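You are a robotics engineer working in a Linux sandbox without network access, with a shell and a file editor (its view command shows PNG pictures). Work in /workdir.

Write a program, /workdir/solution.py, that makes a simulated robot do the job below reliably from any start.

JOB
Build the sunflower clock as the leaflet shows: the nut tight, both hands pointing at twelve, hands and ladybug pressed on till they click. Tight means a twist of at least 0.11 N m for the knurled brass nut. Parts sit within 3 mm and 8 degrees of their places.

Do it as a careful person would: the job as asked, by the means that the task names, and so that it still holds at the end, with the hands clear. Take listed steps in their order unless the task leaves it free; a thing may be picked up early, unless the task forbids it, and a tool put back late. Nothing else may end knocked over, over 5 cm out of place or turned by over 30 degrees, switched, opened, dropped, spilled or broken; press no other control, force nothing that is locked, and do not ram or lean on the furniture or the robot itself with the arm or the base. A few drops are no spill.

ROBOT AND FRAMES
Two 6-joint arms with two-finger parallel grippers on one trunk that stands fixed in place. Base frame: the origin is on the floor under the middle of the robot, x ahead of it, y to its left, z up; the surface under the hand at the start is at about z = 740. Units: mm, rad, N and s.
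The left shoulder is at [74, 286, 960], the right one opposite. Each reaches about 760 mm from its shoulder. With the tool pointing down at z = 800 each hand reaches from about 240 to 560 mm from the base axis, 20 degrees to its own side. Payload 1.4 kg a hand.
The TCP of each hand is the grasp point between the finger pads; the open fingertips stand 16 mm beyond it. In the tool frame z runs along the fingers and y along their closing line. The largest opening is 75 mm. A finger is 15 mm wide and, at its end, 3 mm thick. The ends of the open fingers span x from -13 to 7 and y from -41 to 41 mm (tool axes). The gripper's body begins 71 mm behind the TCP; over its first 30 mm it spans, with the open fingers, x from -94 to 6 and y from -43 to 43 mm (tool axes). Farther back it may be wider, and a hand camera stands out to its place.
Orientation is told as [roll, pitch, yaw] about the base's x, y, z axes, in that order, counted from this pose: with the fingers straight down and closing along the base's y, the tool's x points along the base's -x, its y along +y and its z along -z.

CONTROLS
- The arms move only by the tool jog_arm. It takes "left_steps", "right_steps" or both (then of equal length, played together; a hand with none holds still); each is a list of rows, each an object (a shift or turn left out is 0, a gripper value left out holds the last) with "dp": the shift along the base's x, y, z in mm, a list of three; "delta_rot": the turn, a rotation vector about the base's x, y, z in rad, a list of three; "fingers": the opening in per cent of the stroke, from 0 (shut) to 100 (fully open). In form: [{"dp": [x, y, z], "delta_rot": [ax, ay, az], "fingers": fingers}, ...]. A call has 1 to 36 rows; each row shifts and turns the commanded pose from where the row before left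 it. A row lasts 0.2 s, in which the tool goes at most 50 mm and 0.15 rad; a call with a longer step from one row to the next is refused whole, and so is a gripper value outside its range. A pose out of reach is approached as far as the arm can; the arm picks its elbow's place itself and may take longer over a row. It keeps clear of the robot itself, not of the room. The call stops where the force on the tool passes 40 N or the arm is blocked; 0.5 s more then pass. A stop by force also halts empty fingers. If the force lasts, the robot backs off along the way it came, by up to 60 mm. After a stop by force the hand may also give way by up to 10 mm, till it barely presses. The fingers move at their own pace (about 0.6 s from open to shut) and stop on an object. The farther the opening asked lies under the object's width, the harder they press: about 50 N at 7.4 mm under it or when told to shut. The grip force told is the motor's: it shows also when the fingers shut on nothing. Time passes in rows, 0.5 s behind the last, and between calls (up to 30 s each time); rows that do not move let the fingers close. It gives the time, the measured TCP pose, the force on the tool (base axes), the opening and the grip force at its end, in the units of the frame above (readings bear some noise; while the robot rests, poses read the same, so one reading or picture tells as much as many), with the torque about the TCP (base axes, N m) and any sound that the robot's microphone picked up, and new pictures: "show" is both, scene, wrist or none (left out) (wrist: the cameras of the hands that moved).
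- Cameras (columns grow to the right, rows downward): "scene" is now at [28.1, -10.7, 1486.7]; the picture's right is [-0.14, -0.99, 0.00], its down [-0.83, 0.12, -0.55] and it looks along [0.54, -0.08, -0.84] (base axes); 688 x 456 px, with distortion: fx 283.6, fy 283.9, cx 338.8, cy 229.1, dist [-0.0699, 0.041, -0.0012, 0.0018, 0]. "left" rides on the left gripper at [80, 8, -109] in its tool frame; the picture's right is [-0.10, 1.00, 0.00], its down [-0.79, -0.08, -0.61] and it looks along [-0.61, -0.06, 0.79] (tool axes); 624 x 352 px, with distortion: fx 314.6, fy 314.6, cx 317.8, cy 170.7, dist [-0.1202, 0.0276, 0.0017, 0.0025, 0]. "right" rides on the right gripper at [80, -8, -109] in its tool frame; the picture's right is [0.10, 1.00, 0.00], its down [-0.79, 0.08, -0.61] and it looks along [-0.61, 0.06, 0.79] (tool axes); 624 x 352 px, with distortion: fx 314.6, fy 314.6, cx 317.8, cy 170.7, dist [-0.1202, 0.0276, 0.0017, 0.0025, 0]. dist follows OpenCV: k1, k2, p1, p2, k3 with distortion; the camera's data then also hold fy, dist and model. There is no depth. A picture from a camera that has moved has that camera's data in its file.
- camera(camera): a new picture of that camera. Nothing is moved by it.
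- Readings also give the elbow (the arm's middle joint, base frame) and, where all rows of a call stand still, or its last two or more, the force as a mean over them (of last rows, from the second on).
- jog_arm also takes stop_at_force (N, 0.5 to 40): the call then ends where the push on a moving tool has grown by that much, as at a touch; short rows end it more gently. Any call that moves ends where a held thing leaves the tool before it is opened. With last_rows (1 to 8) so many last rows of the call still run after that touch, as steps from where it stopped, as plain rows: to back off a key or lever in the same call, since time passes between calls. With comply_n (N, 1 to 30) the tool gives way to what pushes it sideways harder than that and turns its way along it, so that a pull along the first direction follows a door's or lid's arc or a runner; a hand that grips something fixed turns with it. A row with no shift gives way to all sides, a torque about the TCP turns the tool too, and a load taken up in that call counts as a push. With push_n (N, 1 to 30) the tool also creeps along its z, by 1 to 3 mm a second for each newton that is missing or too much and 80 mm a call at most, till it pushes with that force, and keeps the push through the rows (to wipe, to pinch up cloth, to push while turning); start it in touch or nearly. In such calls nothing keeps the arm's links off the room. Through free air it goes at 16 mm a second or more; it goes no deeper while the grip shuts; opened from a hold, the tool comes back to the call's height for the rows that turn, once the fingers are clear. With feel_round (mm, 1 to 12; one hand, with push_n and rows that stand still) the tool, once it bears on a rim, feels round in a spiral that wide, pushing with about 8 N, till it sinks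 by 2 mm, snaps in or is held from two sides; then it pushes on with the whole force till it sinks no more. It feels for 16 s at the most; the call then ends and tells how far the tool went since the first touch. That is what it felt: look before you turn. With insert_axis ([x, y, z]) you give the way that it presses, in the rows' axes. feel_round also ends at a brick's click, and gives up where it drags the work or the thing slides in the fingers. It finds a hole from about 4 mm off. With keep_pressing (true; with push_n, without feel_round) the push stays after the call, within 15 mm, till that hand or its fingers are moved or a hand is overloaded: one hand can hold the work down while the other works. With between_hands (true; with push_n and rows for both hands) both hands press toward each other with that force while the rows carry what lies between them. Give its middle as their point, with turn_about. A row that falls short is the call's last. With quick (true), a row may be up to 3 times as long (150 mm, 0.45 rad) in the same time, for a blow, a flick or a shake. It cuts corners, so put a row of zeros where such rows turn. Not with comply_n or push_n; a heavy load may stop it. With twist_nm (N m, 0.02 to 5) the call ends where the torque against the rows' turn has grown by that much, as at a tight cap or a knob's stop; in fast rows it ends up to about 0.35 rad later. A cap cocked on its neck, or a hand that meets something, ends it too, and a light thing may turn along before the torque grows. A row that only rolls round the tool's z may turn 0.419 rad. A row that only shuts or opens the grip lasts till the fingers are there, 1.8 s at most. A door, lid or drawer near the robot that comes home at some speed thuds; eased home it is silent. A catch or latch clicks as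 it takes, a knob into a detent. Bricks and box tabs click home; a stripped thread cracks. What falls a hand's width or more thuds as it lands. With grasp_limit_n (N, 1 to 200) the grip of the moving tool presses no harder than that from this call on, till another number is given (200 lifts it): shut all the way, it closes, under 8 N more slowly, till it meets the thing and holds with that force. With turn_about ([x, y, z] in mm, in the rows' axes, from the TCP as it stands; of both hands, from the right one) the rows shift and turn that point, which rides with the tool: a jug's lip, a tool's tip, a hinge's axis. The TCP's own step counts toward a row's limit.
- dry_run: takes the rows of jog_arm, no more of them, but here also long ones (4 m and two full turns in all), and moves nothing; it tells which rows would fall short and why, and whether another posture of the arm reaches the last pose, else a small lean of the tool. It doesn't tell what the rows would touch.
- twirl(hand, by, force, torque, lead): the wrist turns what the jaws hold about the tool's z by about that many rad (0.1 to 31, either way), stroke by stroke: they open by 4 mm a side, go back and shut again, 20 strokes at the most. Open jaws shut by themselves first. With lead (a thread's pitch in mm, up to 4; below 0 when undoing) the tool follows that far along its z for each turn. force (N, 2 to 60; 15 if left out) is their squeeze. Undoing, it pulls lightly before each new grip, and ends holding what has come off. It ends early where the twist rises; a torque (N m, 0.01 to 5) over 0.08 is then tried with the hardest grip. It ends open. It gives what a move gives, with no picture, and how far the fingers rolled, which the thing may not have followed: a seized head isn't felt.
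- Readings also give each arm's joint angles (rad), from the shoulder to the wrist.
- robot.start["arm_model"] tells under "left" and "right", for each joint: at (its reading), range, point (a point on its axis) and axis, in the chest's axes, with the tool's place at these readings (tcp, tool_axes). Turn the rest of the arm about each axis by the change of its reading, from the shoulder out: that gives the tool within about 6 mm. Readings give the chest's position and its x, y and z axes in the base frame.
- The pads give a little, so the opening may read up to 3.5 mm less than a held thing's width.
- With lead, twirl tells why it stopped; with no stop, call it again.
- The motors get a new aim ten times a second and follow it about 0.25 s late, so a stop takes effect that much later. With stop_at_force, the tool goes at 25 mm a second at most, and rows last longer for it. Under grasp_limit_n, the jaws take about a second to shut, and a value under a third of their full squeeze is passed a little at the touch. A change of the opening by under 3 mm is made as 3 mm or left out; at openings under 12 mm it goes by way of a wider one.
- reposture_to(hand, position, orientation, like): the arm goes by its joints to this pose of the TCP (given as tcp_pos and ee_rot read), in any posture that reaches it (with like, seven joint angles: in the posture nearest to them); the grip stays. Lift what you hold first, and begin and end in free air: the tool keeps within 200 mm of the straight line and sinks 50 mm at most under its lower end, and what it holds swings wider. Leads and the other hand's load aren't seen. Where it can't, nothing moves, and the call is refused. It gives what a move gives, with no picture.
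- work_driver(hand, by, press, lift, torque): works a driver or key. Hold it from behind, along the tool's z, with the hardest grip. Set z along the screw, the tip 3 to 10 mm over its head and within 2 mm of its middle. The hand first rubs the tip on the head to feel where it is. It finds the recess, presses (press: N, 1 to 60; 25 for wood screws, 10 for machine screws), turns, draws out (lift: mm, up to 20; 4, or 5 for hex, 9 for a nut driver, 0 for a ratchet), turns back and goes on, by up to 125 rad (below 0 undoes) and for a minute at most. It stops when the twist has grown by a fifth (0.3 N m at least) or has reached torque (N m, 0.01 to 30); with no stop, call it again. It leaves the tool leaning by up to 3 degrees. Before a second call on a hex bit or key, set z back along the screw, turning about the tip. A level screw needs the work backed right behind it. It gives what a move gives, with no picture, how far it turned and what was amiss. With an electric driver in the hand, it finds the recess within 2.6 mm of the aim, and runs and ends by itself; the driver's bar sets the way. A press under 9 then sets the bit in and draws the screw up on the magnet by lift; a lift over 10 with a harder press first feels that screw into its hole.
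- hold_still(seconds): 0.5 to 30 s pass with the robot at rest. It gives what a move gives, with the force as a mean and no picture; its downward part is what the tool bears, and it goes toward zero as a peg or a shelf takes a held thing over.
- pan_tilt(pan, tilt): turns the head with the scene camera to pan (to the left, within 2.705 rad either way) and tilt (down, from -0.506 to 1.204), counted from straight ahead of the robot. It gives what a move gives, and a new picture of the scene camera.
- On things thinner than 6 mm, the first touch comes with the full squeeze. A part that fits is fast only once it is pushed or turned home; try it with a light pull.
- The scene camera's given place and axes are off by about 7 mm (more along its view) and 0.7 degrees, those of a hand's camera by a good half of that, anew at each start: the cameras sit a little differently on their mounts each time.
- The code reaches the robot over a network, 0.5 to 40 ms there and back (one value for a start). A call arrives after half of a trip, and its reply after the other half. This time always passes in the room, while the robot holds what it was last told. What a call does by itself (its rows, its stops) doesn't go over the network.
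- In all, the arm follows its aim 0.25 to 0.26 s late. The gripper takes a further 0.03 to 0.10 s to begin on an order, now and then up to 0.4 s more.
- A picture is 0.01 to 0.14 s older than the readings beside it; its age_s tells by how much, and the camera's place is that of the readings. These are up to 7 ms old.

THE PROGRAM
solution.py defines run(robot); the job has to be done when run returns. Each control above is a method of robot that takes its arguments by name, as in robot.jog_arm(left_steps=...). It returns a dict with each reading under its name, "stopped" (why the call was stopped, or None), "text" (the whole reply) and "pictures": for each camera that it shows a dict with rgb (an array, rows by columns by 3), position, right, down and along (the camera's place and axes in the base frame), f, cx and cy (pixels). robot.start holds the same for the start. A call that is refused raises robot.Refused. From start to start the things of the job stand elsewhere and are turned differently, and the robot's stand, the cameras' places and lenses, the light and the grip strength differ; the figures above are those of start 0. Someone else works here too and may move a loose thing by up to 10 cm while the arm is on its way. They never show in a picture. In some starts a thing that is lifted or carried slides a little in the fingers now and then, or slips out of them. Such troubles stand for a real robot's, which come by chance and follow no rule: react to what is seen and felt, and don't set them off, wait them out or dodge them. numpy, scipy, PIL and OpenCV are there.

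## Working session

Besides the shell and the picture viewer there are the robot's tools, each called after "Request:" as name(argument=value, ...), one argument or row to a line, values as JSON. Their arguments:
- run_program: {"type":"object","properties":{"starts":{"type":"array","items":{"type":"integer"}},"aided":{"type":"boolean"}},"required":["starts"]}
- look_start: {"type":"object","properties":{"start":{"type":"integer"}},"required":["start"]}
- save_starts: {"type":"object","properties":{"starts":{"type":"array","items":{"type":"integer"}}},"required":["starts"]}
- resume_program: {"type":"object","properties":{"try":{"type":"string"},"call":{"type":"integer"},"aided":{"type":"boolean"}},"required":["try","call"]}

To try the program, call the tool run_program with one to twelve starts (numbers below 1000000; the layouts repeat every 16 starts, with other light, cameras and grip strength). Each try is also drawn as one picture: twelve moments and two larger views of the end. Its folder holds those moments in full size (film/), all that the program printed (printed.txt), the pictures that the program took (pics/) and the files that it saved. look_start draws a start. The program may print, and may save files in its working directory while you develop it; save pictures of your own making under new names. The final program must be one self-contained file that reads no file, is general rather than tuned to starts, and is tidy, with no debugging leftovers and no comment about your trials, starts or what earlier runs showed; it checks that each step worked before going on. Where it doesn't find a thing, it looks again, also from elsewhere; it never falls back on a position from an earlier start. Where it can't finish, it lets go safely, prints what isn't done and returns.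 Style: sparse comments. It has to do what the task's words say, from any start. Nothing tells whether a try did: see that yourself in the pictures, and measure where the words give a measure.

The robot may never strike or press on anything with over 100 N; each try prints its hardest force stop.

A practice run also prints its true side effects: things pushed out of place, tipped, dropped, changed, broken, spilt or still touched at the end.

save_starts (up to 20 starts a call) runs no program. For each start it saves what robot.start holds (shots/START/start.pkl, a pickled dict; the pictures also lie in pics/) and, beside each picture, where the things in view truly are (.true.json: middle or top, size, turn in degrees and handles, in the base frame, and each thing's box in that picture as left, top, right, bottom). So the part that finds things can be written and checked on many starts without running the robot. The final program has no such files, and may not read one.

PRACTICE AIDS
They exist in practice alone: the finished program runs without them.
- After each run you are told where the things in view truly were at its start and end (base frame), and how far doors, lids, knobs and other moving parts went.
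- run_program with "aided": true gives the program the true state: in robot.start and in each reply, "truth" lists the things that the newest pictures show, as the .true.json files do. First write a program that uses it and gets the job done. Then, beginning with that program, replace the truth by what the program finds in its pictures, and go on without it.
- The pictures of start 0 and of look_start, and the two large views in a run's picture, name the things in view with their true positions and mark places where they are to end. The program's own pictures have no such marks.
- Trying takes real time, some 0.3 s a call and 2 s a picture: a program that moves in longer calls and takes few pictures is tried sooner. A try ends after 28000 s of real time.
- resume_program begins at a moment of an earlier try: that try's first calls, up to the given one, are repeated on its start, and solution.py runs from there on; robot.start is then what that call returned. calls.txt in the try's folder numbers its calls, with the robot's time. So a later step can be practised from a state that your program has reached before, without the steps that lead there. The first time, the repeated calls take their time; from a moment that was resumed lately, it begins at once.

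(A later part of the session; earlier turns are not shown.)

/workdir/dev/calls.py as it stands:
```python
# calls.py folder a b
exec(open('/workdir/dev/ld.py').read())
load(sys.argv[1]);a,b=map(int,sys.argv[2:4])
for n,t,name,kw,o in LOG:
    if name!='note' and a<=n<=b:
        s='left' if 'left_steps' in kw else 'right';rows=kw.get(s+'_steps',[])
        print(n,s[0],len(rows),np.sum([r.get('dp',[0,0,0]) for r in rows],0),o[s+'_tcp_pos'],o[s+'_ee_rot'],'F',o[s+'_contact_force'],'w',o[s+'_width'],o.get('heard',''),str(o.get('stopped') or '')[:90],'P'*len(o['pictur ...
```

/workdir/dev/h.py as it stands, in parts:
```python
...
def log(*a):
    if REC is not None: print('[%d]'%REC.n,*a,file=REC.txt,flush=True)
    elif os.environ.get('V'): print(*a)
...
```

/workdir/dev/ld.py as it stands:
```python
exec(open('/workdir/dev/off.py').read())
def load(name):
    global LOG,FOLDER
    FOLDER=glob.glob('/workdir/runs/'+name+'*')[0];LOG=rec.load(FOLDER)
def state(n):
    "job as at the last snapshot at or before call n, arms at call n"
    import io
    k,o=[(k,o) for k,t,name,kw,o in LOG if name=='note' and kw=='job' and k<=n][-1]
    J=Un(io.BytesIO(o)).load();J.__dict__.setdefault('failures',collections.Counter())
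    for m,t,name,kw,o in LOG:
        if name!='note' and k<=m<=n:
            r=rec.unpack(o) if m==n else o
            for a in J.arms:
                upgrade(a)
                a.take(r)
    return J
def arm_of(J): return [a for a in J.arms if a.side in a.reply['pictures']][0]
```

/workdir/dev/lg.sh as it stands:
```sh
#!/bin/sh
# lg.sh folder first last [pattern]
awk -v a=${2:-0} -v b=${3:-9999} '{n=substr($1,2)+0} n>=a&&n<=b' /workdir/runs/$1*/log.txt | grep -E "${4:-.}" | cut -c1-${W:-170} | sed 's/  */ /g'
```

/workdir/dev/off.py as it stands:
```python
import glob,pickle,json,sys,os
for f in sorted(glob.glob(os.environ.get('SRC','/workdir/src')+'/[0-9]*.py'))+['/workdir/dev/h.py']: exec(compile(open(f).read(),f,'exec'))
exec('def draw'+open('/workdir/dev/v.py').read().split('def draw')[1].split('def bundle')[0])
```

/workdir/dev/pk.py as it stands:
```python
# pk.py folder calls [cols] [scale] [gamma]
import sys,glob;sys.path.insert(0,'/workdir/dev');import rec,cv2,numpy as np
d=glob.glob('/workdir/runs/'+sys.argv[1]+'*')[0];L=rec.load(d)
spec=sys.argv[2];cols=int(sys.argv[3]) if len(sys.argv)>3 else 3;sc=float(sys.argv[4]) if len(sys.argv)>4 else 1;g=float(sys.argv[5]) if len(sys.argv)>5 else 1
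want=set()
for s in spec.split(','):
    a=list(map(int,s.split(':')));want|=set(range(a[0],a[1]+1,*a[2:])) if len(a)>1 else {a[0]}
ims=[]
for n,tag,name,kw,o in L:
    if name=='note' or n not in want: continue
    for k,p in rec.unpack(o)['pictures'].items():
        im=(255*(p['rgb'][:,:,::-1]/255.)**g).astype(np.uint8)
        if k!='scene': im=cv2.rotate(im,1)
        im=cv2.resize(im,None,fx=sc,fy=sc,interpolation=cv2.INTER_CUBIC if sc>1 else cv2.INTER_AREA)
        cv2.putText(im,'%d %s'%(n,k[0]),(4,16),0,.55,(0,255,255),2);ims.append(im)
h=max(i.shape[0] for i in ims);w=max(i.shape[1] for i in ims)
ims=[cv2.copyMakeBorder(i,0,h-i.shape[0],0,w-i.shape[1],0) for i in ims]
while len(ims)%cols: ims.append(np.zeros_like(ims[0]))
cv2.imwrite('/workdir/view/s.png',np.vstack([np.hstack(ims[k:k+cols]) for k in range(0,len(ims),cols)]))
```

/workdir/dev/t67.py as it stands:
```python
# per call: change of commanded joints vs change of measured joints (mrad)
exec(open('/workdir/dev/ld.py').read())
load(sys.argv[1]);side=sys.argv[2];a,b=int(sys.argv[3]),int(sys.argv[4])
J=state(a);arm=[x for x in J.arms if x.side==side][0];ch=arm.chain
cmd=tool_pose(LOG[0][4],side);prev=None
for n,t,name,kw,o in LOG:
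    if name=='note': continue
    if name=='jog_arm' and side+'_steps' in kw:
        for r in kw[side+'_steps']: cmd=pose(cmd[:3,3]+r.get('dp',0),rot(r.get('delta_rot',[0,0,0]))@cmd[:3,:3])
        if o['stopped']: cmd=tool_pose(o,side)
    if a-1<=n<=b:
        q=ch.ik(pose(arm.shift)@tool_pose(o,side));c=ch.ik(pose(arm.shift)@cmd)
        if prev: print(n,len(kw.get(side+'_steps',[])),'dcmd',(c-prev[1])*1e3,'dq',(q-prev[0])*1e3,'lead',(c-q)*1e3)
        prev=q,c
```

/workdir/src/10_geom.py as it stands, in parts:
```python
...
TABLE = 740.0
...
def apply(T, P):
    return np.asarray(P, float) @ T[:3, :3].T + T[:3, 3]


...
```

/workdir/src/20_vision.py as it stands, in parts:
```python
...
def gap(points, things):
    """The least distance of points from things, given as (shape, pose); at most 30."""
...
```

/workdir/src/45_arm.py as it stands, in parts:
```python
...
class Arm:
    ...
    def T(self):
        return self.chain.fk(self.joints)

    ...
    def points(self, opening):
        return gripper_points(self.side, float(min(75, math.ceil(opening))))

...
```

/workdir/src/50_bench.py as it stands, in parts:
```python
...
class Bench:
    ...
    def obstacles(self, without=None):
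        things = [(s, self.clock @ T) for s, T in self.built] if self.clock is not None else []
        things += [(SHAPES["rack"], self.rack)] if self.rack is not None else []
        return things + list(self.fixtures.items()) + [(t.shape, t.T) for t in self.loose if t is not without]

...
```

Request:
run_program(
  starts=[97,99,103,111],
  aided=true,
)

```text
start 97: the program ran to its end; ended at 1042 s after 565 calls; force stops 0; side effects: none; picture: runs/044_start97/film.png
truly, at the start (base frame, mm): green clock back middle [380.0, -193.0, 758.0], turned -90.0 degrees; black clock movement middle [555.0, -401.0, 772.0], turned 110.0 degrees; orange petal middle [313.0, -16.0, 747.0], turned -62.0 degrees; yellow petal middle [418.0, 298.0, 747.0], turned 5.0 degrees; yellow petal middle [368.0, 79.0, 747.0], turned -15.0 degrees; orange petal middle [607.0, -53.0, 747.0], turned 157.0 degrees; yellow petal middle [284.0, 118.0, 747.0], turned -59.0 degrees; yellow petal middle [461.0, -58.0, 747.0], turned 166.0 degrees; orange petal middle [566.0, -240.0, 747.0], turned -120.0 degrees; yellow petal middle [486.0, 79.0, 747.0], turned -82.0 degrees; yellow petal middle [328.0, 239.0, 747.0], turned -139.0 degrees; orange petal middle [242.0, -8.0, 747.0], turned 79.0 degrees; yellow petal middle [591.0, 162.0, 747.0], turned 169.0 degrees; yellow petal middle [592.0, 47.0, 747.0], turned -151.0 degrees; brown clock dial middle [514.0, -603.0, 771.0], turned -96.0 degrees; green leaf middle [283.0, -399.0, 747.0], turned -115.0 degrees
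truly, at the end (base frame, mm): green clock back middle [380.0, -194.0, 758.0], turned -91.0 degrees; black clock movement middle [429.0, -195.0, 780.0], turned -91.0 degrees; orange petal middle [427.0, -283.0, 763.0], turned -91.0 degrees; yellow petal middle [505.0, -240.0, 763.0], turned -31.0 degrees; yellow petal middle [351.0, -238.0, 763.0], turned -151.0 degrees; orange petal middle [429.0, -106.0, 763.0], turned 89.0 degrees; yellow petal middle [473.0, -272.0, 763.0], turned -61.0 degrees; yellow petal middle [384.0, -271.0, 763.0], turned -121.0 degrees; orange petal middle [339.0, -193.0, 763.0], turned 179.0 degrees; yellow petal middle [506.0, -151.0, 763.0], turned 29.0 degrees; yellow petal middle [385.0, -117.0, 763.0], turned 119.0 degrees; orange petal middle [518.0, -195.0, 763.0], turned -1.0 degrees; yellow petal middle [353.0, -149.0, 763.0], turned 149.0 degrees; yellow petal middle [474.0, -118.0, 763.0], turned 59.0 degrees; brown clock dial middle [429.0, -195.0, 778.0], turned -90.0 degrees; green leaf middle [285.0, -236.0, 763.0], turned -87.0 degrees
real 2687 s, 565 calls

start 99: the program ran to its end; ended at 1193 s after 676 calls; force stops 0; side effects: none; picture: runs/044_start99/film.png
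truly, at the start (base frame, mm): green clock back middle [405.0, -208.0, 758.0], turned -89.0 degrees; black clock movement middle [438.0, -396.0, 772.0], turned -90.0 degrees; orange petal middle [322.0, -70.0, 747.0], turned 31.0 degrees; yellow petal middle [645.0, 156.0, 747.0], turned 122.0 degrees; yellow petal middle [263.0, 241.0, 747.0], turned 27.0 degrees; orange petal middle [475.0, -64.0, 747.0], turned 132.0 degrees; yellow petal middle [274.0, 141.0, 747.0], turned -77.0 degrees; yellow petal middle [389.0, 265.0, 747.0], turned 84.0 degrees; orange petal middle [550.0, 101.0, 747.0], turned -10.0 degrees; yellow petal middle [601.0, 7.0, 747.0], turned 60.0 degrees; yellow petal middle [479.0, 246.0, 747.0], turned -7.0 degrees; orange petal middle [451.0, 89.0, 747.0], turned -151.0 degrees; yellow petal middle [362.0, 84.0, 747.0], turned 97.0 degrees; yellow petal middle [599.0, -181.0, 747.0], turned -45.0 degrees; brown clock dial middle [544.0, -575.0, 771.0], turned -122.0 degrees; green leaf middle [281.0, -438.0, 747.0], turned 52.0 degrees
truly, at the end (base frame, mm): green clock back middle [404.0, -212.0, 758.0], turned -88.0 degrees; orange petal middle [542.0, -207.0, 763.0], turned 2.0 degrees; yellow petal middle [528.0, -162.0, 763.0], turned 32.0 degrees; yellow petal middle [411.0, -289.0, 763.0], turned -118.0 degrees; orange petal middle [364.0, -214.0, 763.0], turned -178.0 degrees; yellow petal middle [378.0, -257.0, 763.0], turned -148.0 degrees; yellow petal middle [406.0, -135.0, 763.0], turned 122.0 degrees; orange petal middle [449.0, -122.0, 763.0], turned 92.0 degrees; yellow petal middle [500.0, -285.0, 763.0], turned -59.0 degrees; yellow petal middle [374.0, -169.0, 763.0], turned 153.0 degrees; orange petal middle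 [457.0, -299.0, 763.0], turned -88.0 degrees; yellow petal middle [494.0, -131.0, 763.0], turned 63.0 degrees; yellow petal middle [531.0, -252.0, 763.0], turned -28.0 degrees; brown clock dial middle [453.0, -211.0, 778.0], turned -87.0 degrees; green leaf middle [310.0, -259.0, 762.0], turned -88.0 degrees; green leaf middle [306.0, -173.0, 762.0], turned 92.0 degrees
real 3173 s, 676 calls

start 103: the program ran to its end; ended at 1845 s after 1103 calls; force stops 2, the hardest at 40 N; side effects: sc ladybug is still touched; picture: runs/044_start103/film.png
truly, at the start (base frame, mm): green clock back middle [446.0, -117.0, 758.0], turned -107.0 degrees; black clock movement middle [478.0, -354.0, 772.0], turned -77.0 degrees; orange petal middle [382.0, 92.0, 747.0], turned -136.0 degrees; yellow petal middle [587.0, 261.0, 747.0], turned -86.0 degrees; yellow petal middle [362.0, 447.0, 747.0], turned 36.0 degrees; orange petal middle [475.0, 123.0, 747.0], turned -8.0 degrees; yellow petal middle [458.0, 297.0, 747.0], turned -77.0 degrees; yellow petal middle [670.0, 116.0, 747.0], turned -3.0 degrees; orange petal middle [372.0, 343.0, 747.0], turned 56.0 degrees; yellow petal middle [581.0, 84.0, 747.0], turned 96.0 degrees; yellow petal middle [506.0, 376.0, 747.0], turned -177.0 degrees; orange petal middle [437.0, 202.0, 747.0], turned -61.0 degrees; yellow petal middle [663.0, -149.0, 747.0], turned -24.0 degrees; yellow petal middle [674.0, 11.0, 747.0], turned 171.0 degrees; brown clock dial middle [571.0, -490.0, 771.0], turned -93.0 degrees; green leaf middle [329.0, -334.0, 747.0], turned 138.0 degrees
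truly, at the end (base frame, mm): green clock back middle [446.0, -117.0, 758.0], turned -106.0 degrees; black clock movement middle [493.0, -131.0, 780.0], turned -107.0 degrees; orange petal middle [407.0, -106.0, 763.0], turned 164.0 degrees; yellow petal middle [554.0, -196.0, 763.0], turned -47.0 degrees; yellow petal middle [428.0, -192.0, 763.0], turned -137.0 degrees; orange petal middle [518.0, -46.0, 763.0], turned 74.0 degrees; yellow petal middle [473.0, -45.0, 763.0], turned 104.0 degrees; yellow petal middle [580.0, -111.0, 763.0], turned 13.0 degrees; orange petal middle [579.0, -156.0, 763.0], turned -16.0 degrees; yellow petal middle [514.0, -218.0, 763.0], turned -77.0 degrees; yellow petal middle [432.0, -67.0, 763.0], turned 133.0 degrees; orange petal middle [468.0, -216.0, 763.0], turned -107.0 degrees; yellow petal middle [407.0, -152.0, 763.0], turned -166.0 degrees; yellow petal middle [558.0, -70.0, 763.0], turned 43.0 degrees; brown clock dial middle [493.0, -132.0, 778.0], turned -105.0 degrees; green leaf middle [342.0, -132.0, 762.0], turned -106.0 degrees
halted
real 4640 s, 1103 calls

start 111: the program ran to its end; ended at 1127 s after 578 calls; force stops 0; side effects: none; picture: runs/044_start111/film.png
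truly, at the start (base frame, mm): green clock back middle [505.0, -150.0, 758.0], turned -89.0 degrees; black clock movement middle [620.0, -298.0, 772.0], turned -130.0 degrees; orange petal middle [634.0, 219.0, 747.0], turned -136.0 degrees; yellow petal middle [377.0, 43.0, 747.0], turned -41.0 degrees; yellow petal middle [407.0, 350.0, 747.0], turned -39.0 degrees; orange petal middle [463.0, 7.0, 747.0], turned -66.0 degrees; yellow petal middle [383.0, 157.0, 747.0], turned 3.0 degrees; yellow petal middle [402.0, 247.0, 747.0], turned -82.0 degrees; orange petal middle [708.0, 89.0, 747.0], turned -40.0 degrees; yellow petal middle [607.0, 55.0, 747.0], turned 34.0 degrees; yellow petal middle [533.0, 242.0, 747.0], turned 94.0 degrees; orange petal middle [556.0, 144.0, 747.0], turned 105.0 degrees; yellow petal middle [514.0, 361.0, 747.0], turned -163.0 degrees; yellow petal middle [466.0, 134.0, 747.0], turned -124.0 degrees; brown clock dial middle [747.0, -462.0, 771.0], turned -119.0 degrees; green leaf middle [391.0, -318.0, 747.0], turned -71.0 degrees
truly, at the end (base frame, mm): green clock back middle [445.0, -111.0, 758.0], turned -139.0 degrees; orange petal middle [418.0, -81.0, 763.0], turned 133.0 degrees; yellow petal middle [495.0, -234.0, 763.0], turned -79.0 degrees; yellow petal middle [562.0, -176.0, 763.0], turned -19.0 degrees; orange petal middle [412.0, -206.0, 763.0], turned -137.0 degrees; yellow petal middle [391.0, -165.0, 763.0], turned -168.0 degrees; yellow petal middle [565.0, -129.0, 763.0], turned 12.0 degrees; orange petal middle [536.0, -214.0, 763.0], turned -49.0 degrees; yellow petal middle [449.0, -231.0, 763.0], turned -109.0 degrees; yellow petal middle [507.0, -63.0, 763.0], turned 70.0 degrees; orange petal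 middle [544.0, -88.0, 763.0], turned 42.0 degrees; yellow petal middle [460.0, -60.0, 763.0], turned 101.0 degrees; yellow petal middle [394.0, -119.0, 763.0], turned 161.0 degrees; brown clock dial middle [478.0, -148.0, 778.0], turned -138.0 degrees; green leaf middle [414.0, -10.0, 762.0], turned 41.0 degrees; green leaf middle [350.0, -67.0, 762.0], turned -139.0 degrees
real 2588 s, 578 calls
```

```bash
cd /workdir; cat > dev/sum.sh <<'EOF'
#!/bin/bash
# one line per move: calls, kind, way, attempts; plus events
for r in "$@"; do echo "== $r $(cat /workdir/runs/$r/printed.txt | tr '\n' ' ')"; awk '
/PLAN/{ if(l!="") printf "%s x%d | ", l, n; n=0; k=$3; if(k=="orange"||k=="yellow") k=substr(k,1,1); else k=substr(k,1,3); l=$1 k; if($0!~/via None/) l=l ">" }
/landed/{n++}
/TROUBLE|SLIDE|ASIDE|HUNT|settled (hour|minute|lady)/{ e=e "\n  " substr($0,1,120) }
/twist/{t=$0}
END{ printf "%s x%d%s\n  %s\n", l, n, e, t }' /workdir/runs/$r/log.txt | sed 's/ x0//g'; done
EOF
chmod +x dev/sum.sh; dev/sum.sh 044_start97 044_start99 044_start111 044_start103
```

```text
== 044_start97 real 2687 s, 565 calls 
[9]mov | [10]mov x1 | [24]o x1 | [38]o x1 | [57]o x1 | [72]o> | [74]o> | [79]o> | [90]o x1 | [106]y x1 | [122]y | [124]y x1 | [141]y x1 | [157]y x1 | [172]y x1 | [187]y> | [195]y x1 | [213]y> | [214]y> | [223]y x1 | [241]y> | [250]y x1 | [265]lea x1 | [280]lea x1 | [295]dia | [297]dia x1 | [315]nut x1 | [415]hou x2 | [447]min x1 | [467]lad> | [475]lad x6
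  [447]   settled hour hand 0.78 0.76 0.77 0.35 0.37 97 [ 0.  -0.2  0.  -0.  -0.4  0.4]
  [467]   settled minute hand 0.86 0.47 0.87 0.43 0.40 118 [ 0.  -0.2  0.1 -0.1 -0.6 -0.6]
  [564]   settled ladybug 0.67 0.61 0.63 0.68 0.65 52 [-0.3  0.6 -0.  -0.1 -0.1 -1.9]
  [412]   twist [28.  21.1 19.  20.  20. ] False
== 044_start99 real 3173 s, 676 calls 
[9]mov | [10]mov x1 | [28]o x1 | [44]o x1 | [58]o x1 | [77]o> | [82]o> | [90]o x1 | [106]y x1 | [120]y x1 | [135]y x1 | [152]y x1 | [170]y> | [178]y x1 | [194]y> | [204]y x1 | [218]y> | [227]y x1 | [244]y> | [254]y x1 | [270]lea x1 | [284]lea x2 | [309]dia | [311]dia | [312]dia x1 | [329]nut x16 | [514]nut x1 | [607]hou x1 | [628]min x1 | [649]lad> | [650]lad> | [658]lad x1
  [496] TROUBLE the fingers don't get down to their place
  [505] TROUBLE the nut doesn't take the thread
  [514] HUNT nut [ 453.  -210.3  755. ] 0
  [628]   settled hour hand 0.85 0.84 0.84 0.38 0.43 87 [-0.3 -0.5  0.  -0.  -0.5 -0.1]
  [649]   settled minute hand 0.86 0.88 0.88 0.39 0.40 110 [ 0.  -0.1  0.   0.1 -0.2 -0.4]
  [675]   settled ladybug 0.94 0.96 0.94 0.96 0.96 45 [-0.4  0.3 -0.   0.  -0.1 -0.1]
  [604]   twist [38.4 36.4 32.5 30.5 26.5] False
== 044_start111 real 2588 s, 578 calls 
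[9]mov x1 | [27]o | [29]o | [30]o> | [35]o> | [45]o x1 | [63]o> | [73]o x2 | [99]o> | [109]o x1 | [126]o> | [134]o> | [146]o> | [155]o x1 | [173]y x1 | [190]y x1 | [210]y x1 | [225]y x1 | [243]y> | [251]y x1 | [280]y> | [289]y x1 | [306]y> | [315]y> | [323]y x1 | [343]y x1 | [368]lea x1 | [388]lea x1 | [402]dia> | [404]dia> | [405]dia> | [414]dia x1 | [429]nut | [430]nut x1 | [516]hou x1 | [537]min x1 | [559]lad x1
  [63] ASIDE orange petal
  [126] SLIDE [-80.    3.1  -1.6  -0.4   0.6 -51.6] []
  [141] TROUBLE the fingers don't get down to their place
  [537]   settled hour hand 0.83 0.83 0.82 0.36 0.37 87 [-0.1 -0.1 -0.   0.1 -0.4  0.5]
  [559]   settled minute hand 0.93 0.92 0.95 0.37 0.34 127 [ 0.3  0.2  0.   0.1 -0.2 -0. ]
  [577]   settled ladybug 0.94 0.92 0.90 0.67 0.62 51 [ 0.4  0.2 -0.1 -0.   0.2  1.1]
  [513]   twist [19.5 22.5 15.4 14.4 16.4] False
== 044_start103 halted real 4640 s, 1103 calls 
[9]mov x1 | [24]o x1 | [40]o> | [45]o> | [54]o x1 | [70]o> | [79]o x1 | [94]o> | [103]o x1 | [118]y x3 | [149]y x1 | [167]y> | [175]y x1 | [195]y | [196]y> | [207]y x1 | [226]y> | [235]y x1 | [252]y> | [261]y x1 | [279]y> | [289]y x1 | [304]y> | [319]y x1 | [333]lea x3 | [367]lea x1 | [383]dia | [385]dia | [386]dia | [392]dia | [394]dia | [395]dia x1 | [415]nut x1 | [504]hou x1 | [526]min x2 | [552]lad> | [553]lad> | [554]lad> | [564]lad> | [565]lad> | [579]lad | [580]lad x1 | [608]lad | [610]lad x20 | [804]lad | [805]lad | [806]lad | [807]lad | [817]lad | [818]lad x20
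  [314] TROUBLE the yellow petal isn't where it was
  [387] TROUBLE the dial isn't where it was
  [526]   settled hour hand 0.89 0.89 0.89 0.44 0.44 90 [ 0.5 -0.1  0.1 -0.  -0.5  0.2]
  [552]   settled minute hand 0.87 0.87 0.85 0.37 0.35 117 [ 0.5  0.   0.1 -0.1 -0.5 -0.8]
  [559] TROUBLE the right arm was stopped: stopped in row 2 (right hand): the force on the tool passed its limit at 40 N (
  [574] TROUBLE the right arm was stopped: stopped in row 2 (right hand): the held thing left the tool; the commanded pose
  [600] TROUBLE the right arm was stopped: right hand out of reach, approached as far as the arm can
  [796] TROUBLE the ladybug doesn't go into its seat
  [812] TROUBLE the right arm was stopped: right hand out of reach, approached as far as the arm can
  [1103] TROUBLE the ladybug doesn't go into its seat
  [501]   twist [26.  22.9 20.9 21.  19. ] False
```

```bash
cd /workdir && W=200 dev/lg.sh 044_start103 552 660 'PLAN|hover|landed|over|poised|SLID|miss|TROUBLE|press' | cut -c1-170; python dev/pk.py 044_start103 552:615 6 0.5 0.8
```

```text
[552] PLAN ladybug [ 674.8 -318.2] ('right', -0.5, 3.14) seat [-172. 0.] via [ 350. -220.]
[553] PLAN ladybug [ 692.8 -322.7] ('right', -0.63, -0.55) seat [-172. 0.] via [ 350. -220.]
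[554] PLAN ladybug [ 694.8 -321.9] ('right', -0.75, 3.69) seat [-172. 0.] via [ 350. -220.]
[559] TROUBLE the right arm was stopped: stopped in row 2 (right hand): the force on the tool passed its limit at 40 N (the readings are from after the stop); the command
[564] PLAN ladybug [ 677.8 -318.2] ('right', -0.5, 3.69) seat [-172. 0.] via [ 350. -220.]
[565] PLAN ladybug [ 690.8 -323.1] ('right', -0.63, -0.55) seat [-172. 0.] via [ 350. -220.]
[571] miss [ 0.2 0.2 -4.2 -0.1 -0. 0.1]
[573] SLID 1.6 px
[574] TROUBLE the right arm was stopped: stopped in row 2 (right hand): the held thing left the tool; the commanded pose is now the measured one
[579] PLAN ladybug [ 349.3 -184.7] ('right', 0.0, 3.14) seat [-172. 0.] via None
[580] PLAN ladybug [ 354.5 -188.4] ('right', 0.0, 3.14) seat [-172. 0.] via None
[583] miss [-0.8 -0.4 -0.4 0.1 -0.4 -0.6]
[585] over [ 4.3 1.5 28.2 -0. -1.1 -0.3]
[586] hover [-0.6 1.7 14.7 0.3 -0.4 0.3]
[590] landed 7.5 [0.4 1. 7.1] [-0.3 1.2 6.7 -0.3 -0.3 -0.1] [-0.7, -0.7, 6.3] False
[592] SLID 12.5 px
[592] hover [ 1.9 -0.1 12. 3.7 -15.1 -41.4]
[600] TROUBLE the right arm was stopped: right hand out of reach, approached as far as the arm can
[608] PLAN ladybug [ 346.7 -199.1] ('right', 0.0, 0) seat [-172. 0.] via None
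[610] PLAN ladybug [ 347.7 -191.7] ('right', 0.0, 0) seat [-172. 0.] via None
[613] miss [-0.3 -0.7 -1.2 -0.1 -0. -0. ]
[615] SLID 7.6 px
[615] over [ -0.6 -1.6 30.4 0.2 1. -25.9]
[616] SLID 6.4 px
[616] hover [-1.2 -0.3 17. 0.3 0.6 22.1]
[620] landed 7.5 [ 0.2 1.6 10. ] [ 0.1 1.7 9.9 -3.4 -2.6 -0.1] [-1.3, -0.3, 7.4] False
[622] SLID 7.6 px
[622] hover [ 0.7 -1. 10.5 -0.3 -0.7 -26.1]
[628] landed 7.5 [-0.6 -0.3 6.2] [-0.5 -0.4 5.9 3.4 3.5 -0.2] [-1.4, -1.5, 4.3] False
[630] SLID 1.9 px
[630] hover [-0.6 -0.2 14. 0.3 0.8 6.3]
[648] landed 7.5 [0.7 2.5 9. ] [ 0.7 2.4 9. -0.7 -0.1 0. ] [-1.0, 0.4, 5.1] False
[650] hover [ 2.5 3. 15.2 0.8 -0.4 -0. ]
[655] landed 7.5 [1. 1.3 7.8] [ 1.2 1.3 7.6 0.3 -0.1 -0.1] [-1.5, -1.3, 5.2] False
[657] SLID 1.7 px
[657] hover [-0.3 0.6 13.7 0.3 0.1 -5.9]
```

View /workdir/view/s.png

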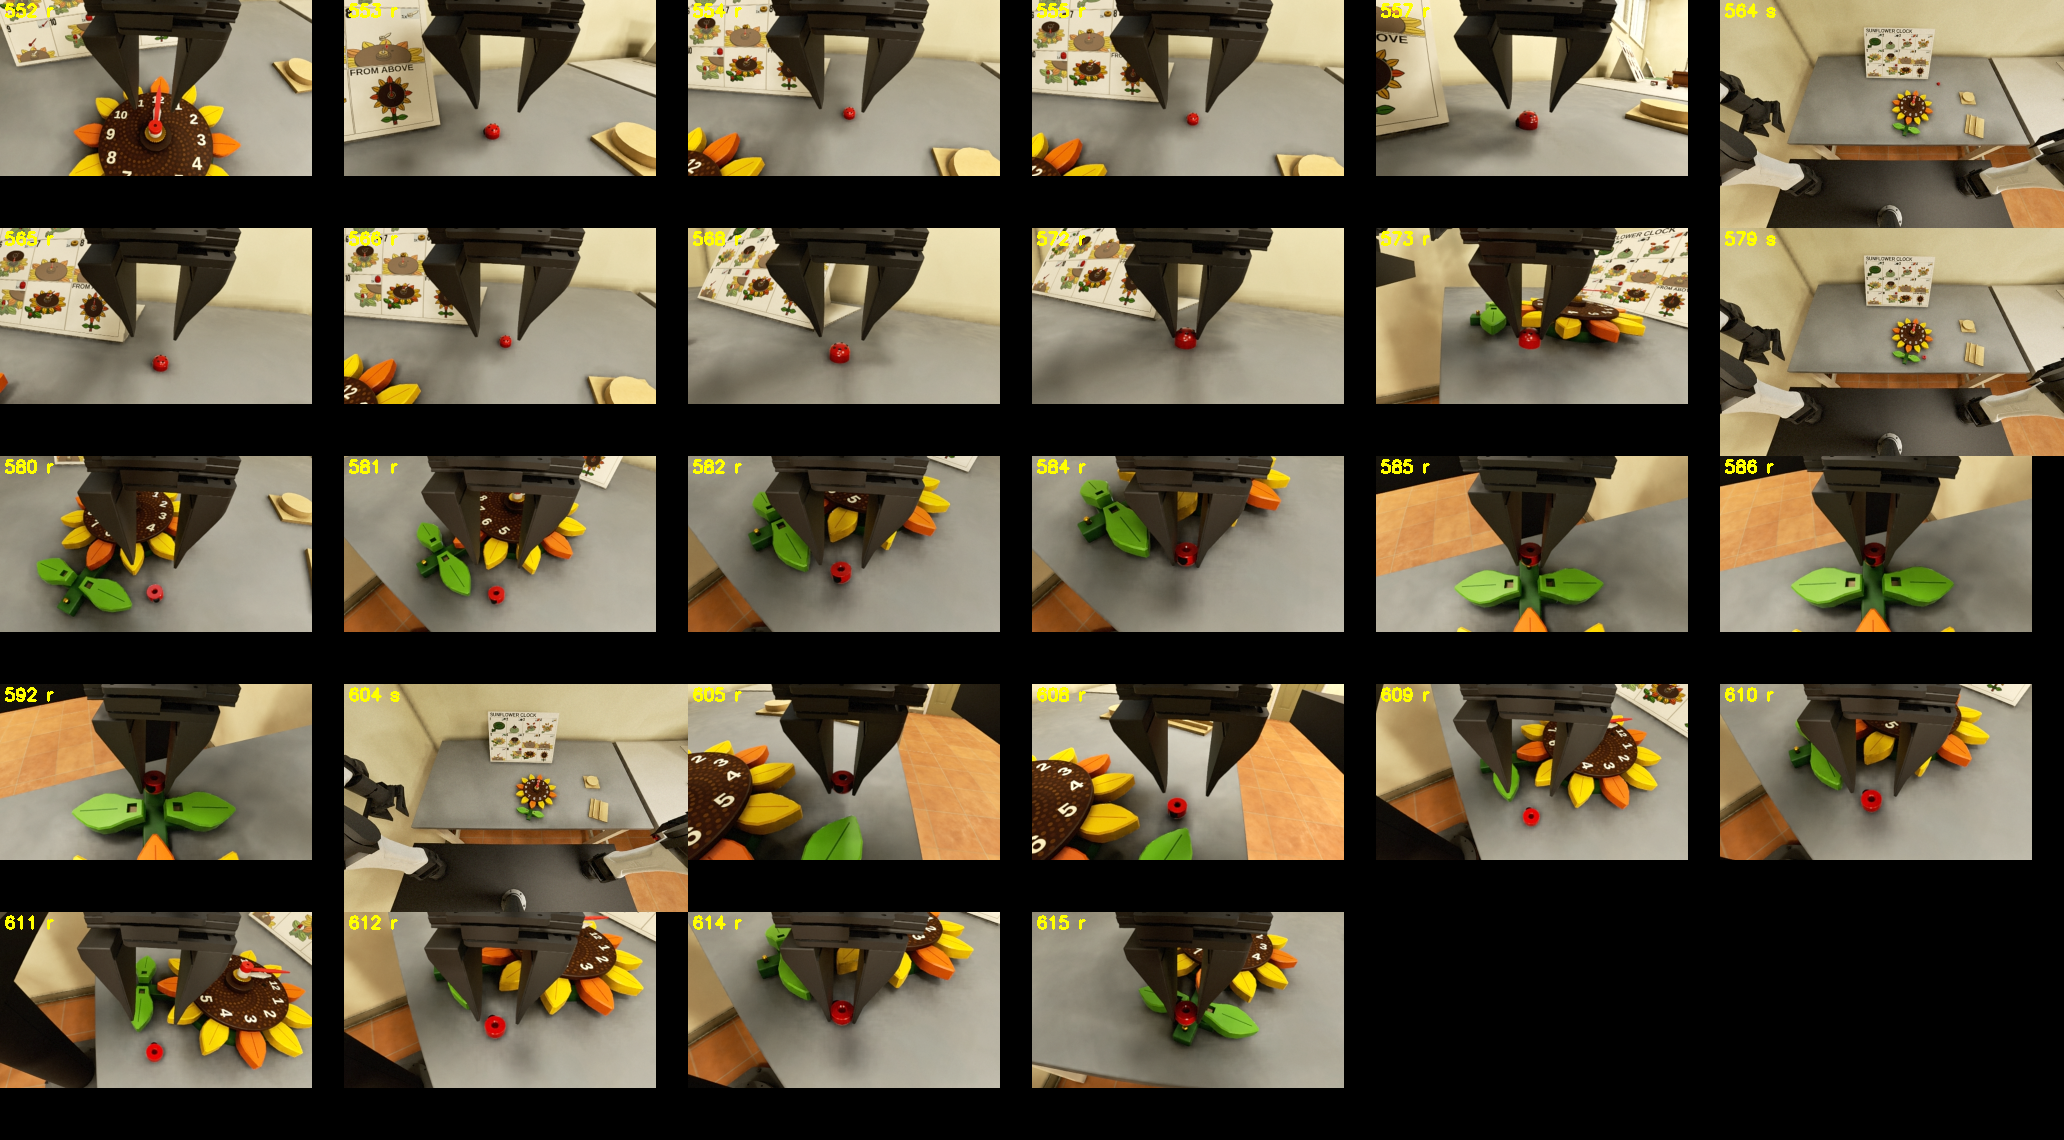

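```bash
cd /workdir && python dev/t67.py 044_start103 right 555 573; cat > /tmp/q.py <<'EOF'
exec(open('/workdir/dev/ld.py').read())
load(sys.argv[1]);side=sys.argv[2]
np.set_printoptions(precision=2)
for n in range(int(sys.argv[3]),int(sys.argv[4])+1):
    J=state(n);a=[a for a in J.arms if a.side==side][0]
    tips=apply(a.T,a.points(a.width))
    print(n,a.T[:3,3].round(1),'low %.1f'%(tips[:,2].min()-TABLE),'gap %.1f'%gap(tips,J.obstacles()),a.q,a.reply[side+'_contact_force'],a.reply[side+'_width'],(a.reply['stopped'] or '')[:50],[k for k in a.reply if 'reach' in k or 'short' in k])
print(a.offset,a.shift,a.chain.low,a.chain.high,J.clock[:3,3],[(t.kind,t.T[:3,3]) for t in J.loose][-2:])
EOF
python /tmp/q.py 044_start103 right 555 574; python dev/calls.py 044_start103 558 559 | cut -c1-900; W=200 dev/lg.sh 044_start103 552 574 'ladybug'
```

```text
555 3 dcmd [ 13.5  40.9 -22.2  -5.4  10.2   2.9] dq [  8.3   3.3 -14.2  -8.    6.8   1. ] lead [  5.   30.2 -34.2  24.7   5.3  -0.4]
556 9 dcmd [ 124.6  213.9  -79.7 -297.9  594.3  826.5] dq [ 127.7  219.2  -75.4 -294.8  596.9  818.9] lead [  1.9  24.8 -38.5  21.7   2.8   7.2]
557 5 dcmd [-11.9  30.1  43.1 -71.    0.9  -4.3] dq [ -5.   37.6  16.8 -56.7   4.    0.1] lead [ -5.   17.4 -12.2   7.3  -0.3   2.7]
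558 11 dcmd [   5.8  219.8 -412.9  843.1  122.5 1010.3] dq [  27.5   87.1 -293.6  583.5  186.8 1022.7] lead [ -26.7  150.  -131.5  266.8  -64.5   -9.7]
559 8 dcmd [  32.5 -137.9  176.3 -272.5   84.9   18.5] dq [ 5.8 12.1 44.9 -5.6 20.4  8.7] lead [0. 0. 0. 0. 0. 0.]
560 2 dcmd [0. 0. 0. 0. 0. 0.] dq [  0.8  43.7 -33.3  50.6  -2.6  -0.3] lead [ -0.8 -43.7  33.3 -50.6   2.6   0.3]
561 1 dcmd [0. 0. 0. 0. 0. 0.] dq [ -1.4 -36.2  29.  -35.    0.2  -0. ] lead [  0.6  -7.6   4.4 -15.6   2.3   0.3]
562 7 dcmd [ -1.6 -72.9   4.4   8.1  -9.   -0.6] dq [ -1.  -80.5   8.8  -7.5  -6.6  -0.3] lead [0. 0. 0. 0. 0. 0.]
563 21 dcmd [-1395.9 -1163.1  1217.2    47.2  -807.7 -1870.6] dq [-1398.5 -1155.8  1179.4    73.3  -794.1 -1878.4] lead [  2.7  -7.3  37.8 -26.1 -13.6   7.8]
564 0 dcmd [0. 0. 0. 0. 0. 0.] dq [-0.9 -0.8 -6.9  2.8 -0.1  0.1] lead [  3.6  -6.5  44.8 -28.9 -13.6   7.7]
565 20 dcmd [1229.1  951.3 -826.2 -613.8  -39.   -46.7] dq [1233.7  899.9 -736.2 -652.7  -39.8  -38.8] lead [ -1.   44.9 -45.2  10.  -12.7  -0.2]
566 5 dcmd [ 11.8 -81.8 -71.5 324.3  41.   73. ] dq [  9.8 -53.6 -72.9 320.   32.   61.1] lead [  1.   16.8 -43.8  14.3  -3.8  11.7]
567 6 dcmd [ -85.7  191.1    7.4 -430.1 -284.6 -420.7] dq [ -81.8  158.3   11.2 -419.9 -275.4 -414.3] lead [ -2.9  49.5 -47.6   4.2 -13.    5.3]
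568 5 dcmd [ 11.8  33.   29.8 -74.2  -2.1  10.2] dq [  7.5  34.5  16.1 -72.4  -3.9   7. ] lead [  1.4  48.  -33.9   2.3 -11.2   8.5]
569 4 dcmd [ 12.   57.7 -41.  -40.7  38.2  44.2] dq [ 12.9  54.2 -25.5 -44.2  32.5  35.9] lead [  0.6  51.5 -49.4   5.8  -5.6  16.8]
570 2 dcmd [-11.7  -0.1  16.2  -1.8  -9.    3.9] dq [-6.2  4.6  8.2 -8.5  0.1  8.2] lead [ -5.   46.8 -41.4  12.5 -14.6  12.5]
571 2 dcmd [ -0.7 -35.3 -12.2  13.1  -1.6  -4.6] dq [ -1.8  -8.  -10.2  21.7  -3.2  -0.1] lead [ -3.8  19.5 -43.5   4.  -12.9   8. ]
572 2 dcmd [0. 0. 0. 0. 0. 0.] dq [-1.   0.7 -3.4 -1.8 -3.4 -1.5] lead [ -2.9  18.8 -40.1   5.7  -9.6   9.5]
573 18 dcmd [ 189.  -995.7 1682.  -481.8 -243.3 -474.1] dq [  189.7 -1033.7  1660.2  -461.9  -232.3  -456.5] lead [ -3.6  56.9 -18.3 -14.2 -20.6  -8.1]
555 [ 604.3 -311.9  861.7] low 104.3 gap 30.0 [-0.01  0.92  0.93  0.85  1.59  0.02] [-1.3, -0.4, 0.6] 36.6  []
556 [ 677.6 -305.5  800. ] low 43.3 gap 30.0 [0.11 1.14 0.85 0.56 2.19 0.83] [-2.7, -0.7, 1.0] 36.6  []
557 [ 678.9 -306.   778. ] low 21.3 gap 17.1 [0.11 1.18 0.87 0.5  2.2  0.84] [-2.1, 0.1, 0.3] 36.6  []
558 [ 652.9 -317.3  807. ] low 45.5 gap 30.0 [0.14 1.26 0.58 1.09 2.38 1.86] [-31.4, -4.6, 12.6] 36.2  []
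559 [ 642.4 -318.6  790.2] low 29.5 gap 26.9 [0.14 1.28 0.62 1.08 2.4  1.87] [-2.5, -1.3, 1.6] 36.6 stopped in row 2 (right hand): the force on the to []
560 [ 631.9 -319.2  775.3] low 15.6 gap 12.5 [0.14 1.32 0.59 1.13 2.4  1.87] [6.2, 1.3, -1.8] 36.6  []
561 [ 638.8 -318.3  786.9] low 25.3 gap 24.0 [0.14 1.28 0.62 1.1  2.4  1.87] [4.0, 0.7, -0.9] 46.6  []
562 [ 650.3 -315.7  826.5] low 63.3 gap 30.0 [0.14 1.2  0.63 1.09 2.39 1.87] [4.9, 1.0, -0.3] 46.6 stopped in row 7 (right hand): the force on the to []
563 [ 162.7 -532.8  966.4] low 210.2 gap 30.0 [-1.26  0.05  1.81  1.16  1.6  -0.01] [0.5, -1.6, 0.2] 46.6  []
564 [ 162.8 -533.9  968.2] low 211.9 gap 30.0 [-1.26  0.05  1.8   1.16  1.6  -0.01] [1.4, -2.8, 0.8] 46.6  []
565 [ 646.5 -316.2  826.2] low 68.8 gap 30.0 [-0.02  0.95  1.06  0.51  1.56 -0.05] [-3.9, 0.7, -0.8] 36.6  []
566 [ 596.6 -312.5  858.7] low 101.4 gap 30.0 [-0.01  0.89  0.99  0.83  1.59  0.01] [1.8, -1.0, -0.7] 36.6  []
567 [ 674.3 -330.1  800.2] low 43.0 gap 30.0 [-0.1   1.05  1.    0.41  1.32 -0.4 ] [-3.2, -0.1, 0.4] 36.6  []
568 [ 679.9 -328.9  782.1] low 25.0 gap 17.0 [-0.09  1.09  1.02  0.34  1.31 -0.4 ] [-0.4, 0.4, 0.8] 36.6  []
569 [ 687.1 -325.8  763.2] low 6.0 gap 6.8 [-0.08  1.14  0.99  0.29  1.34 -0.36] [-3.9, 0.5, 1.1] 36.6  []
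570 [ 685.4 -325.4  758.7] low 1.6 gap 7.6 [-0.08  1.15  1.    0.29  1.34 -0.35] [3.1, 0.5, 0.2] 36.6  []
571 [ 685.3 -326.   764.6] low 7.5 gap 7.4 [-0.08  1.14  0.99  0.31  1.34 -0.35] [-1.3, 0.2, -1.6] 36.6  []
572 [ 686.5 -326.1  765.6] low 8.6 gap -1.5 [-0.09  1.14  0.99  0.31  1.34 -0.35] [1.7, 0.4, 0.7] 18.8  []
573 [ 346.  -227.8  786.9] low 29.8 gap 30.0 [ 0.1   0.1   2.65 -0.16  1.11 -0.81] [0.2, -0.7, 1.5] 18.6  []
574 [ 343.6 -231.1  775.3] low 18.3 gap 30.0 [ 0.06  0.16  2.68 -0.25  1.07 -0.83] [0.2, 1.2, 1.1] 0.0 stopped in row 2 (right hand): the held thing left []
[-0.    0.    0.02  0.11 -0.02  0.  ] [29.94 -2.89 -1.79] [-2.58 -1.54  0.03 -1.54  0.03 -2.06] [3.02 2.06 3.05 1.54 3.11 2.06] [ 497.19 -127.75  740.19] []
558 r 11 [-80.  -16.6 -25.8] [649.7, -311.1, 820.1] [0.541, -0.668, -2.005] F [-31.4, -4.6, 12.6] w 36.2   
559 r 8 [-29.2  -5.2 -24.8] [639.5, -312.2, 802.0] [0.505, -0.708, -1.986] F [-2.5, -1.3, 1.6] w 36.6  stopped in row 2 (right hand): the force on the tool passed its limit at 40 N (the reading 
[552] PLAN ladybug [ 674.8 -318.2] ('right', -0.5, 3.14) seat [-172. 0.] via [ 350. -220.]
[553] ladybug 0.06 3 [ -2.2 0.5 -0. 0. -0. -87.1]
[553] ladybug 0.79 44 [ 1.9 -13.6 0. 0. -0. 0.5]
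[553] ladybug 0.81 45 [-0.1 -0. -0. 0. -0. -0.9]
[553] PLAN ladybug [ 692.8 -322.7] ('right', -0.63, -0.55) seat [-172. 0.] via [ 350. -220.]
[554] ladybug 0.85 40 [ 1.7 -1.4 -0. 0. 0. 39.1]
[554] PLAN ladybug [ 694.8 -321.9] ('right', -0.75, 3.69) seat [-172. 0.] via [ 350. -220.]
[555] ladybug 0.68 38 [ 0.2 2.2 -0. 0. -0. -0.3]
[555] ladybug 0.62 35 [ 0.1 5.1 -0. 0. -0. -22.3]
[555] ladybug 0.63 38 [-0. -0. -0. 0. -0. -0.4]
[557] ladybug 0.38 21 [ 1.1 -0.9 -0. -0. 0. -44.7]
[564] PLAN ladybug [ 677.8 -318.2] ('right', -0.5, 3.69) seat [-172. 0.] via [ 350. -220.]
[565] ladybug 0.48 27 [-13.5 -2.3 0. 0. -0. -96.3]
[565] ladybug 0.61 33 [ 0.3 -4.7 -0. 0. -0. -35.5]
[565] ladybug 0.70 32 [-0. -0.1 -0. 0. -0. -0.7]
[565] PLAN ladybug [ 690.8 -323.1] ('right', -0.63, -0.55) seat [-172. 0.] via [ 350. -220.]
[566] ladybug 0.95 44 [ 1.4 -2.3 -0. 0. 0. -0. ]
[568] ladybug 0.61 27 [-1.7 1.9 -0. -0. 0. -2.3]
[572] ladybug 0.76 25 [ 1.6 -1.3 0.1 -0.1 0. -0.2]
[573] ladybug 0.63 21 [ 0.2 -0.2 0.1 0. -0.1 -1.7]
[573] ladybug 0.86 29 [ 4. -1.8 -2.7 1.7 2.7 0.8]
[573] ladybug 0.67 23 [ 0.1 0.4 -0.8 -1.2 -1.9 2.6]
[573] ladybug 0.78 26 [ 0.3 -0.1 0.2 2.4 3.9 -0. ]
```

```bash
cd /workdir && python /tmp/q.py 043_start105 left 245 250 | cut -c1-170; python dev/t67.py 043_start105 left 246 250;  python /tmp/q.py 044_start111 left 136 141 | cut -c1-170; python dev/t67.py 044_start111 left 137 141; W=200 dev/lg.sh 044_start111 134 156 'PLAN|miss|TROUBLE'; grep -ah "   miss" runs/04[34]*/log.txt | tr -d '[]' | awk '{printf "%s ", $5}' | tr ' ' '\n' | sort -n | awk '{a[NR]=$1} END{for(i=0;i<=20;i++) printf "%s ", a[int(1+i*(NR-1)/20)]; print NR}'
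```

```text
245 [502.5 135.2 849.1] low 91.9 gap 30.0 [-0.39  0.54  1.74  0.29  1.49 -0.03] [-1.5, 1.2, -0.2] 75.0  []
246 [645.7  74.9 796.2] low 40.6 gap 30.0 [-0.53  1.2   0.91  0.31  0.82 -0.6 ] [-2.2, 2.0, 0.3] 75.0  []
247 [648.1  74.7 769.2] low 14.2 gap 10.9 [-0.52  1.26  0.92  0.23  0.82 -0.6 ] [-0.8, 0.6, 1.4] 75.0  []
248 [670.6  75.4 764.1] low 8.3 gap -3.2 [-0.5   1.4   0.65  0.35  0.82 -0.6 ] [-2.6, 1.2, 0.7] 75.0  []
249 [670.8  75.3 763.2] low 8.4 gap -3.6 [-0.5   1.42  0.61  0.37  0.82 -0.6 ] [-0.9, 0.3, 0.8] 75.0  []
250 [671.8  76.2 765.1] low 8.8 gap 3.2 [-0.51  1.41  0.62  0.36  0.81 -0.6 ] [3.8, -1.6, -1.3] 75.0  []
[ 0.02  0.    0.   -0.02  0.06  0.01] [-4.27  4.84  0.76] [-3.02 -1.54  0.03 -1.54  0.03 -2.06] [2.58 2.06 3.05 1.54 3.11 2.06] [ 456.41 -138.12  741.71] [('dial', array(
246 9 dcmd [-144.1  667.8 -832.6   18.7 -677.6 -565.8] dq [-143.3  661.6 -829.    15.6 -674.8 -561.9] lead [ -1.4  18.1 -16.8  -3.7  -4.9  -5.9]
247 5 dcmd [ 13.5  46.4  20.5 -71.2   9.3  -3. ] dq [  8.3  55.6   5.2 -72.8   2.4  -4.7] lead [ 3.9  9.  -1.4 -2.   1.9 -4.2]
248 9 dcmd [  17.9  161.8 -302.4  136.9   -4.4    5.9] dq [  17.9  144.8 -270.7  112.3    1.1    3.4] lead [  3.9  26.  -33.2  22.6  -3.5  -1.7]
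249 2 dcmd [-3.2  6.3 -7.1  8.1 -4.1 -5. ] dq [ -0.8  15.9 -33.5  26.4  -0.6  -4.5] lead [ 1.5 16.4 -6.8  4.4 -7.  -2.3]
250 2 dcmd [ -0.9 -39.9  25.2 -16.5  -0.6   5.9] dq [-1.5 -3.3  4.9 -8.4 -8.4  2.9] lead [  2.1 -20.1  13.5  -3.6   0.8   0.8]
136 [527.4 140.5 853.4] low 96.2 gap 30.0 [-0.33  0.59  1.64  0.32  1.58 -0.02] [-1.9, 1.2, 0.2] 48.5  []
137 [689.6 107.9 794.8] low 38.9 gap 25.1 [-0.23  1.26  0.75  0.33  1.9   0.28] [-2.8, 1.0, 0.5] 48.5  []
138 [686.7 106.5 772.7] low 16.7 gap 9.7 [-0.24  1.28  0.78  0.27  1.9   0.28] [0.3, 0.2, 1.0] 48.5  []
139 [700.   95.3 755. ] low -0.8 gap 7.9 [-0.25  1.45  0.52  0.36  1.91  0.29] [1.6, 0.8, 1.1] 48.5  []
140 [700.4  95.4 754.9] low -0.9 gap 7.6 [-0.25  1.45  0.51  0.36  1.91  0.28] [1.6, -0.8, 0.6] 48.4  []
141 [700.4  95.3 761.9] low 6.1 gap 6.4 [-0.25  1.45  0.49  0.39  1.91  0.28] [-2.1, 0.8, 0.3] 48.5  []
[ 0.    0.    0.    0.   -0.02  0.01] [-1.47 -1.74  0.15] [-3.02 -1.54  0.03 -1.54  0.03 -2.06] [2.58 2.06 3.05 1.54 3.11 2.06] [ 476.44 -143.75  741.1 ] [('dial', array(
137 9 dcmd [ 105.2  660.4 -870.3   17.   333.7  310.9] dq [  98.3  670.7 -883.8    6.1  319.8  303.8] lead [0.6 4.2 3.1 3.7 5.8 2.7]
138 5 dcmd [-15.   31.3  39.  -65.8   1.2  -4.9] dq [ -9.   28.   30.2 -52.8  -0.2  -1.7] lead [-5.4  7.5 11.9 -9.3  7.2 -0.5]
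139 9 dcmd [ -10.1  169.3 -290.4  106.9    3.5    7.9] dq [ -10.3  166.4 -262.3   84.9    6.5    5.7] lead [ -5.2  10.4 -16.2  12.7   4.2   1.8]
140 2 dcmd [ 13.7   1.9  -9.5  14.3 -11.9  -5. ] dq [ 5.6  3.7 -7.   2.4 -2.5 -5.1] lead [  2.9   8.6 -18.8  24.6  -5.2   1.9]
141 2 dcmd [  0.6 -16.9 -12.3  13.3   5.4   8.1] dq [  0.4  -5.6 -18.6  27.8   0.9   2.7] lead [  3.1  -2.7 -12.5  10.2  -0.7   7.3]
[134] PLAN orange petal [682.4 104.3] ('left', -0.85, 0) seat [68. 0.] via [471.6 30.6]
[141] TROUBLE the fingers don't get down to their place
[146] PLAN orange petal [680.6 105.6] ('left', -0.92, 0) seat [68. 0.] via [471.6 30.6]
[150] miss [-1.1 -2. -0.9 0.2 0.4 -0.2]
[155] PLAN orange petal [470.6 32.8] ('right', 0.0, 3.14) seat [68. 0.] via None
-4.2 -1.3 -1.1 -0.9 -0.7 -0.5 -0.4 -0.4 -0.2 -0.1 -0. 0.1 0.2 0.3 0.4 0.5 0.7 0.8 1. 1.3 2.3 172
```

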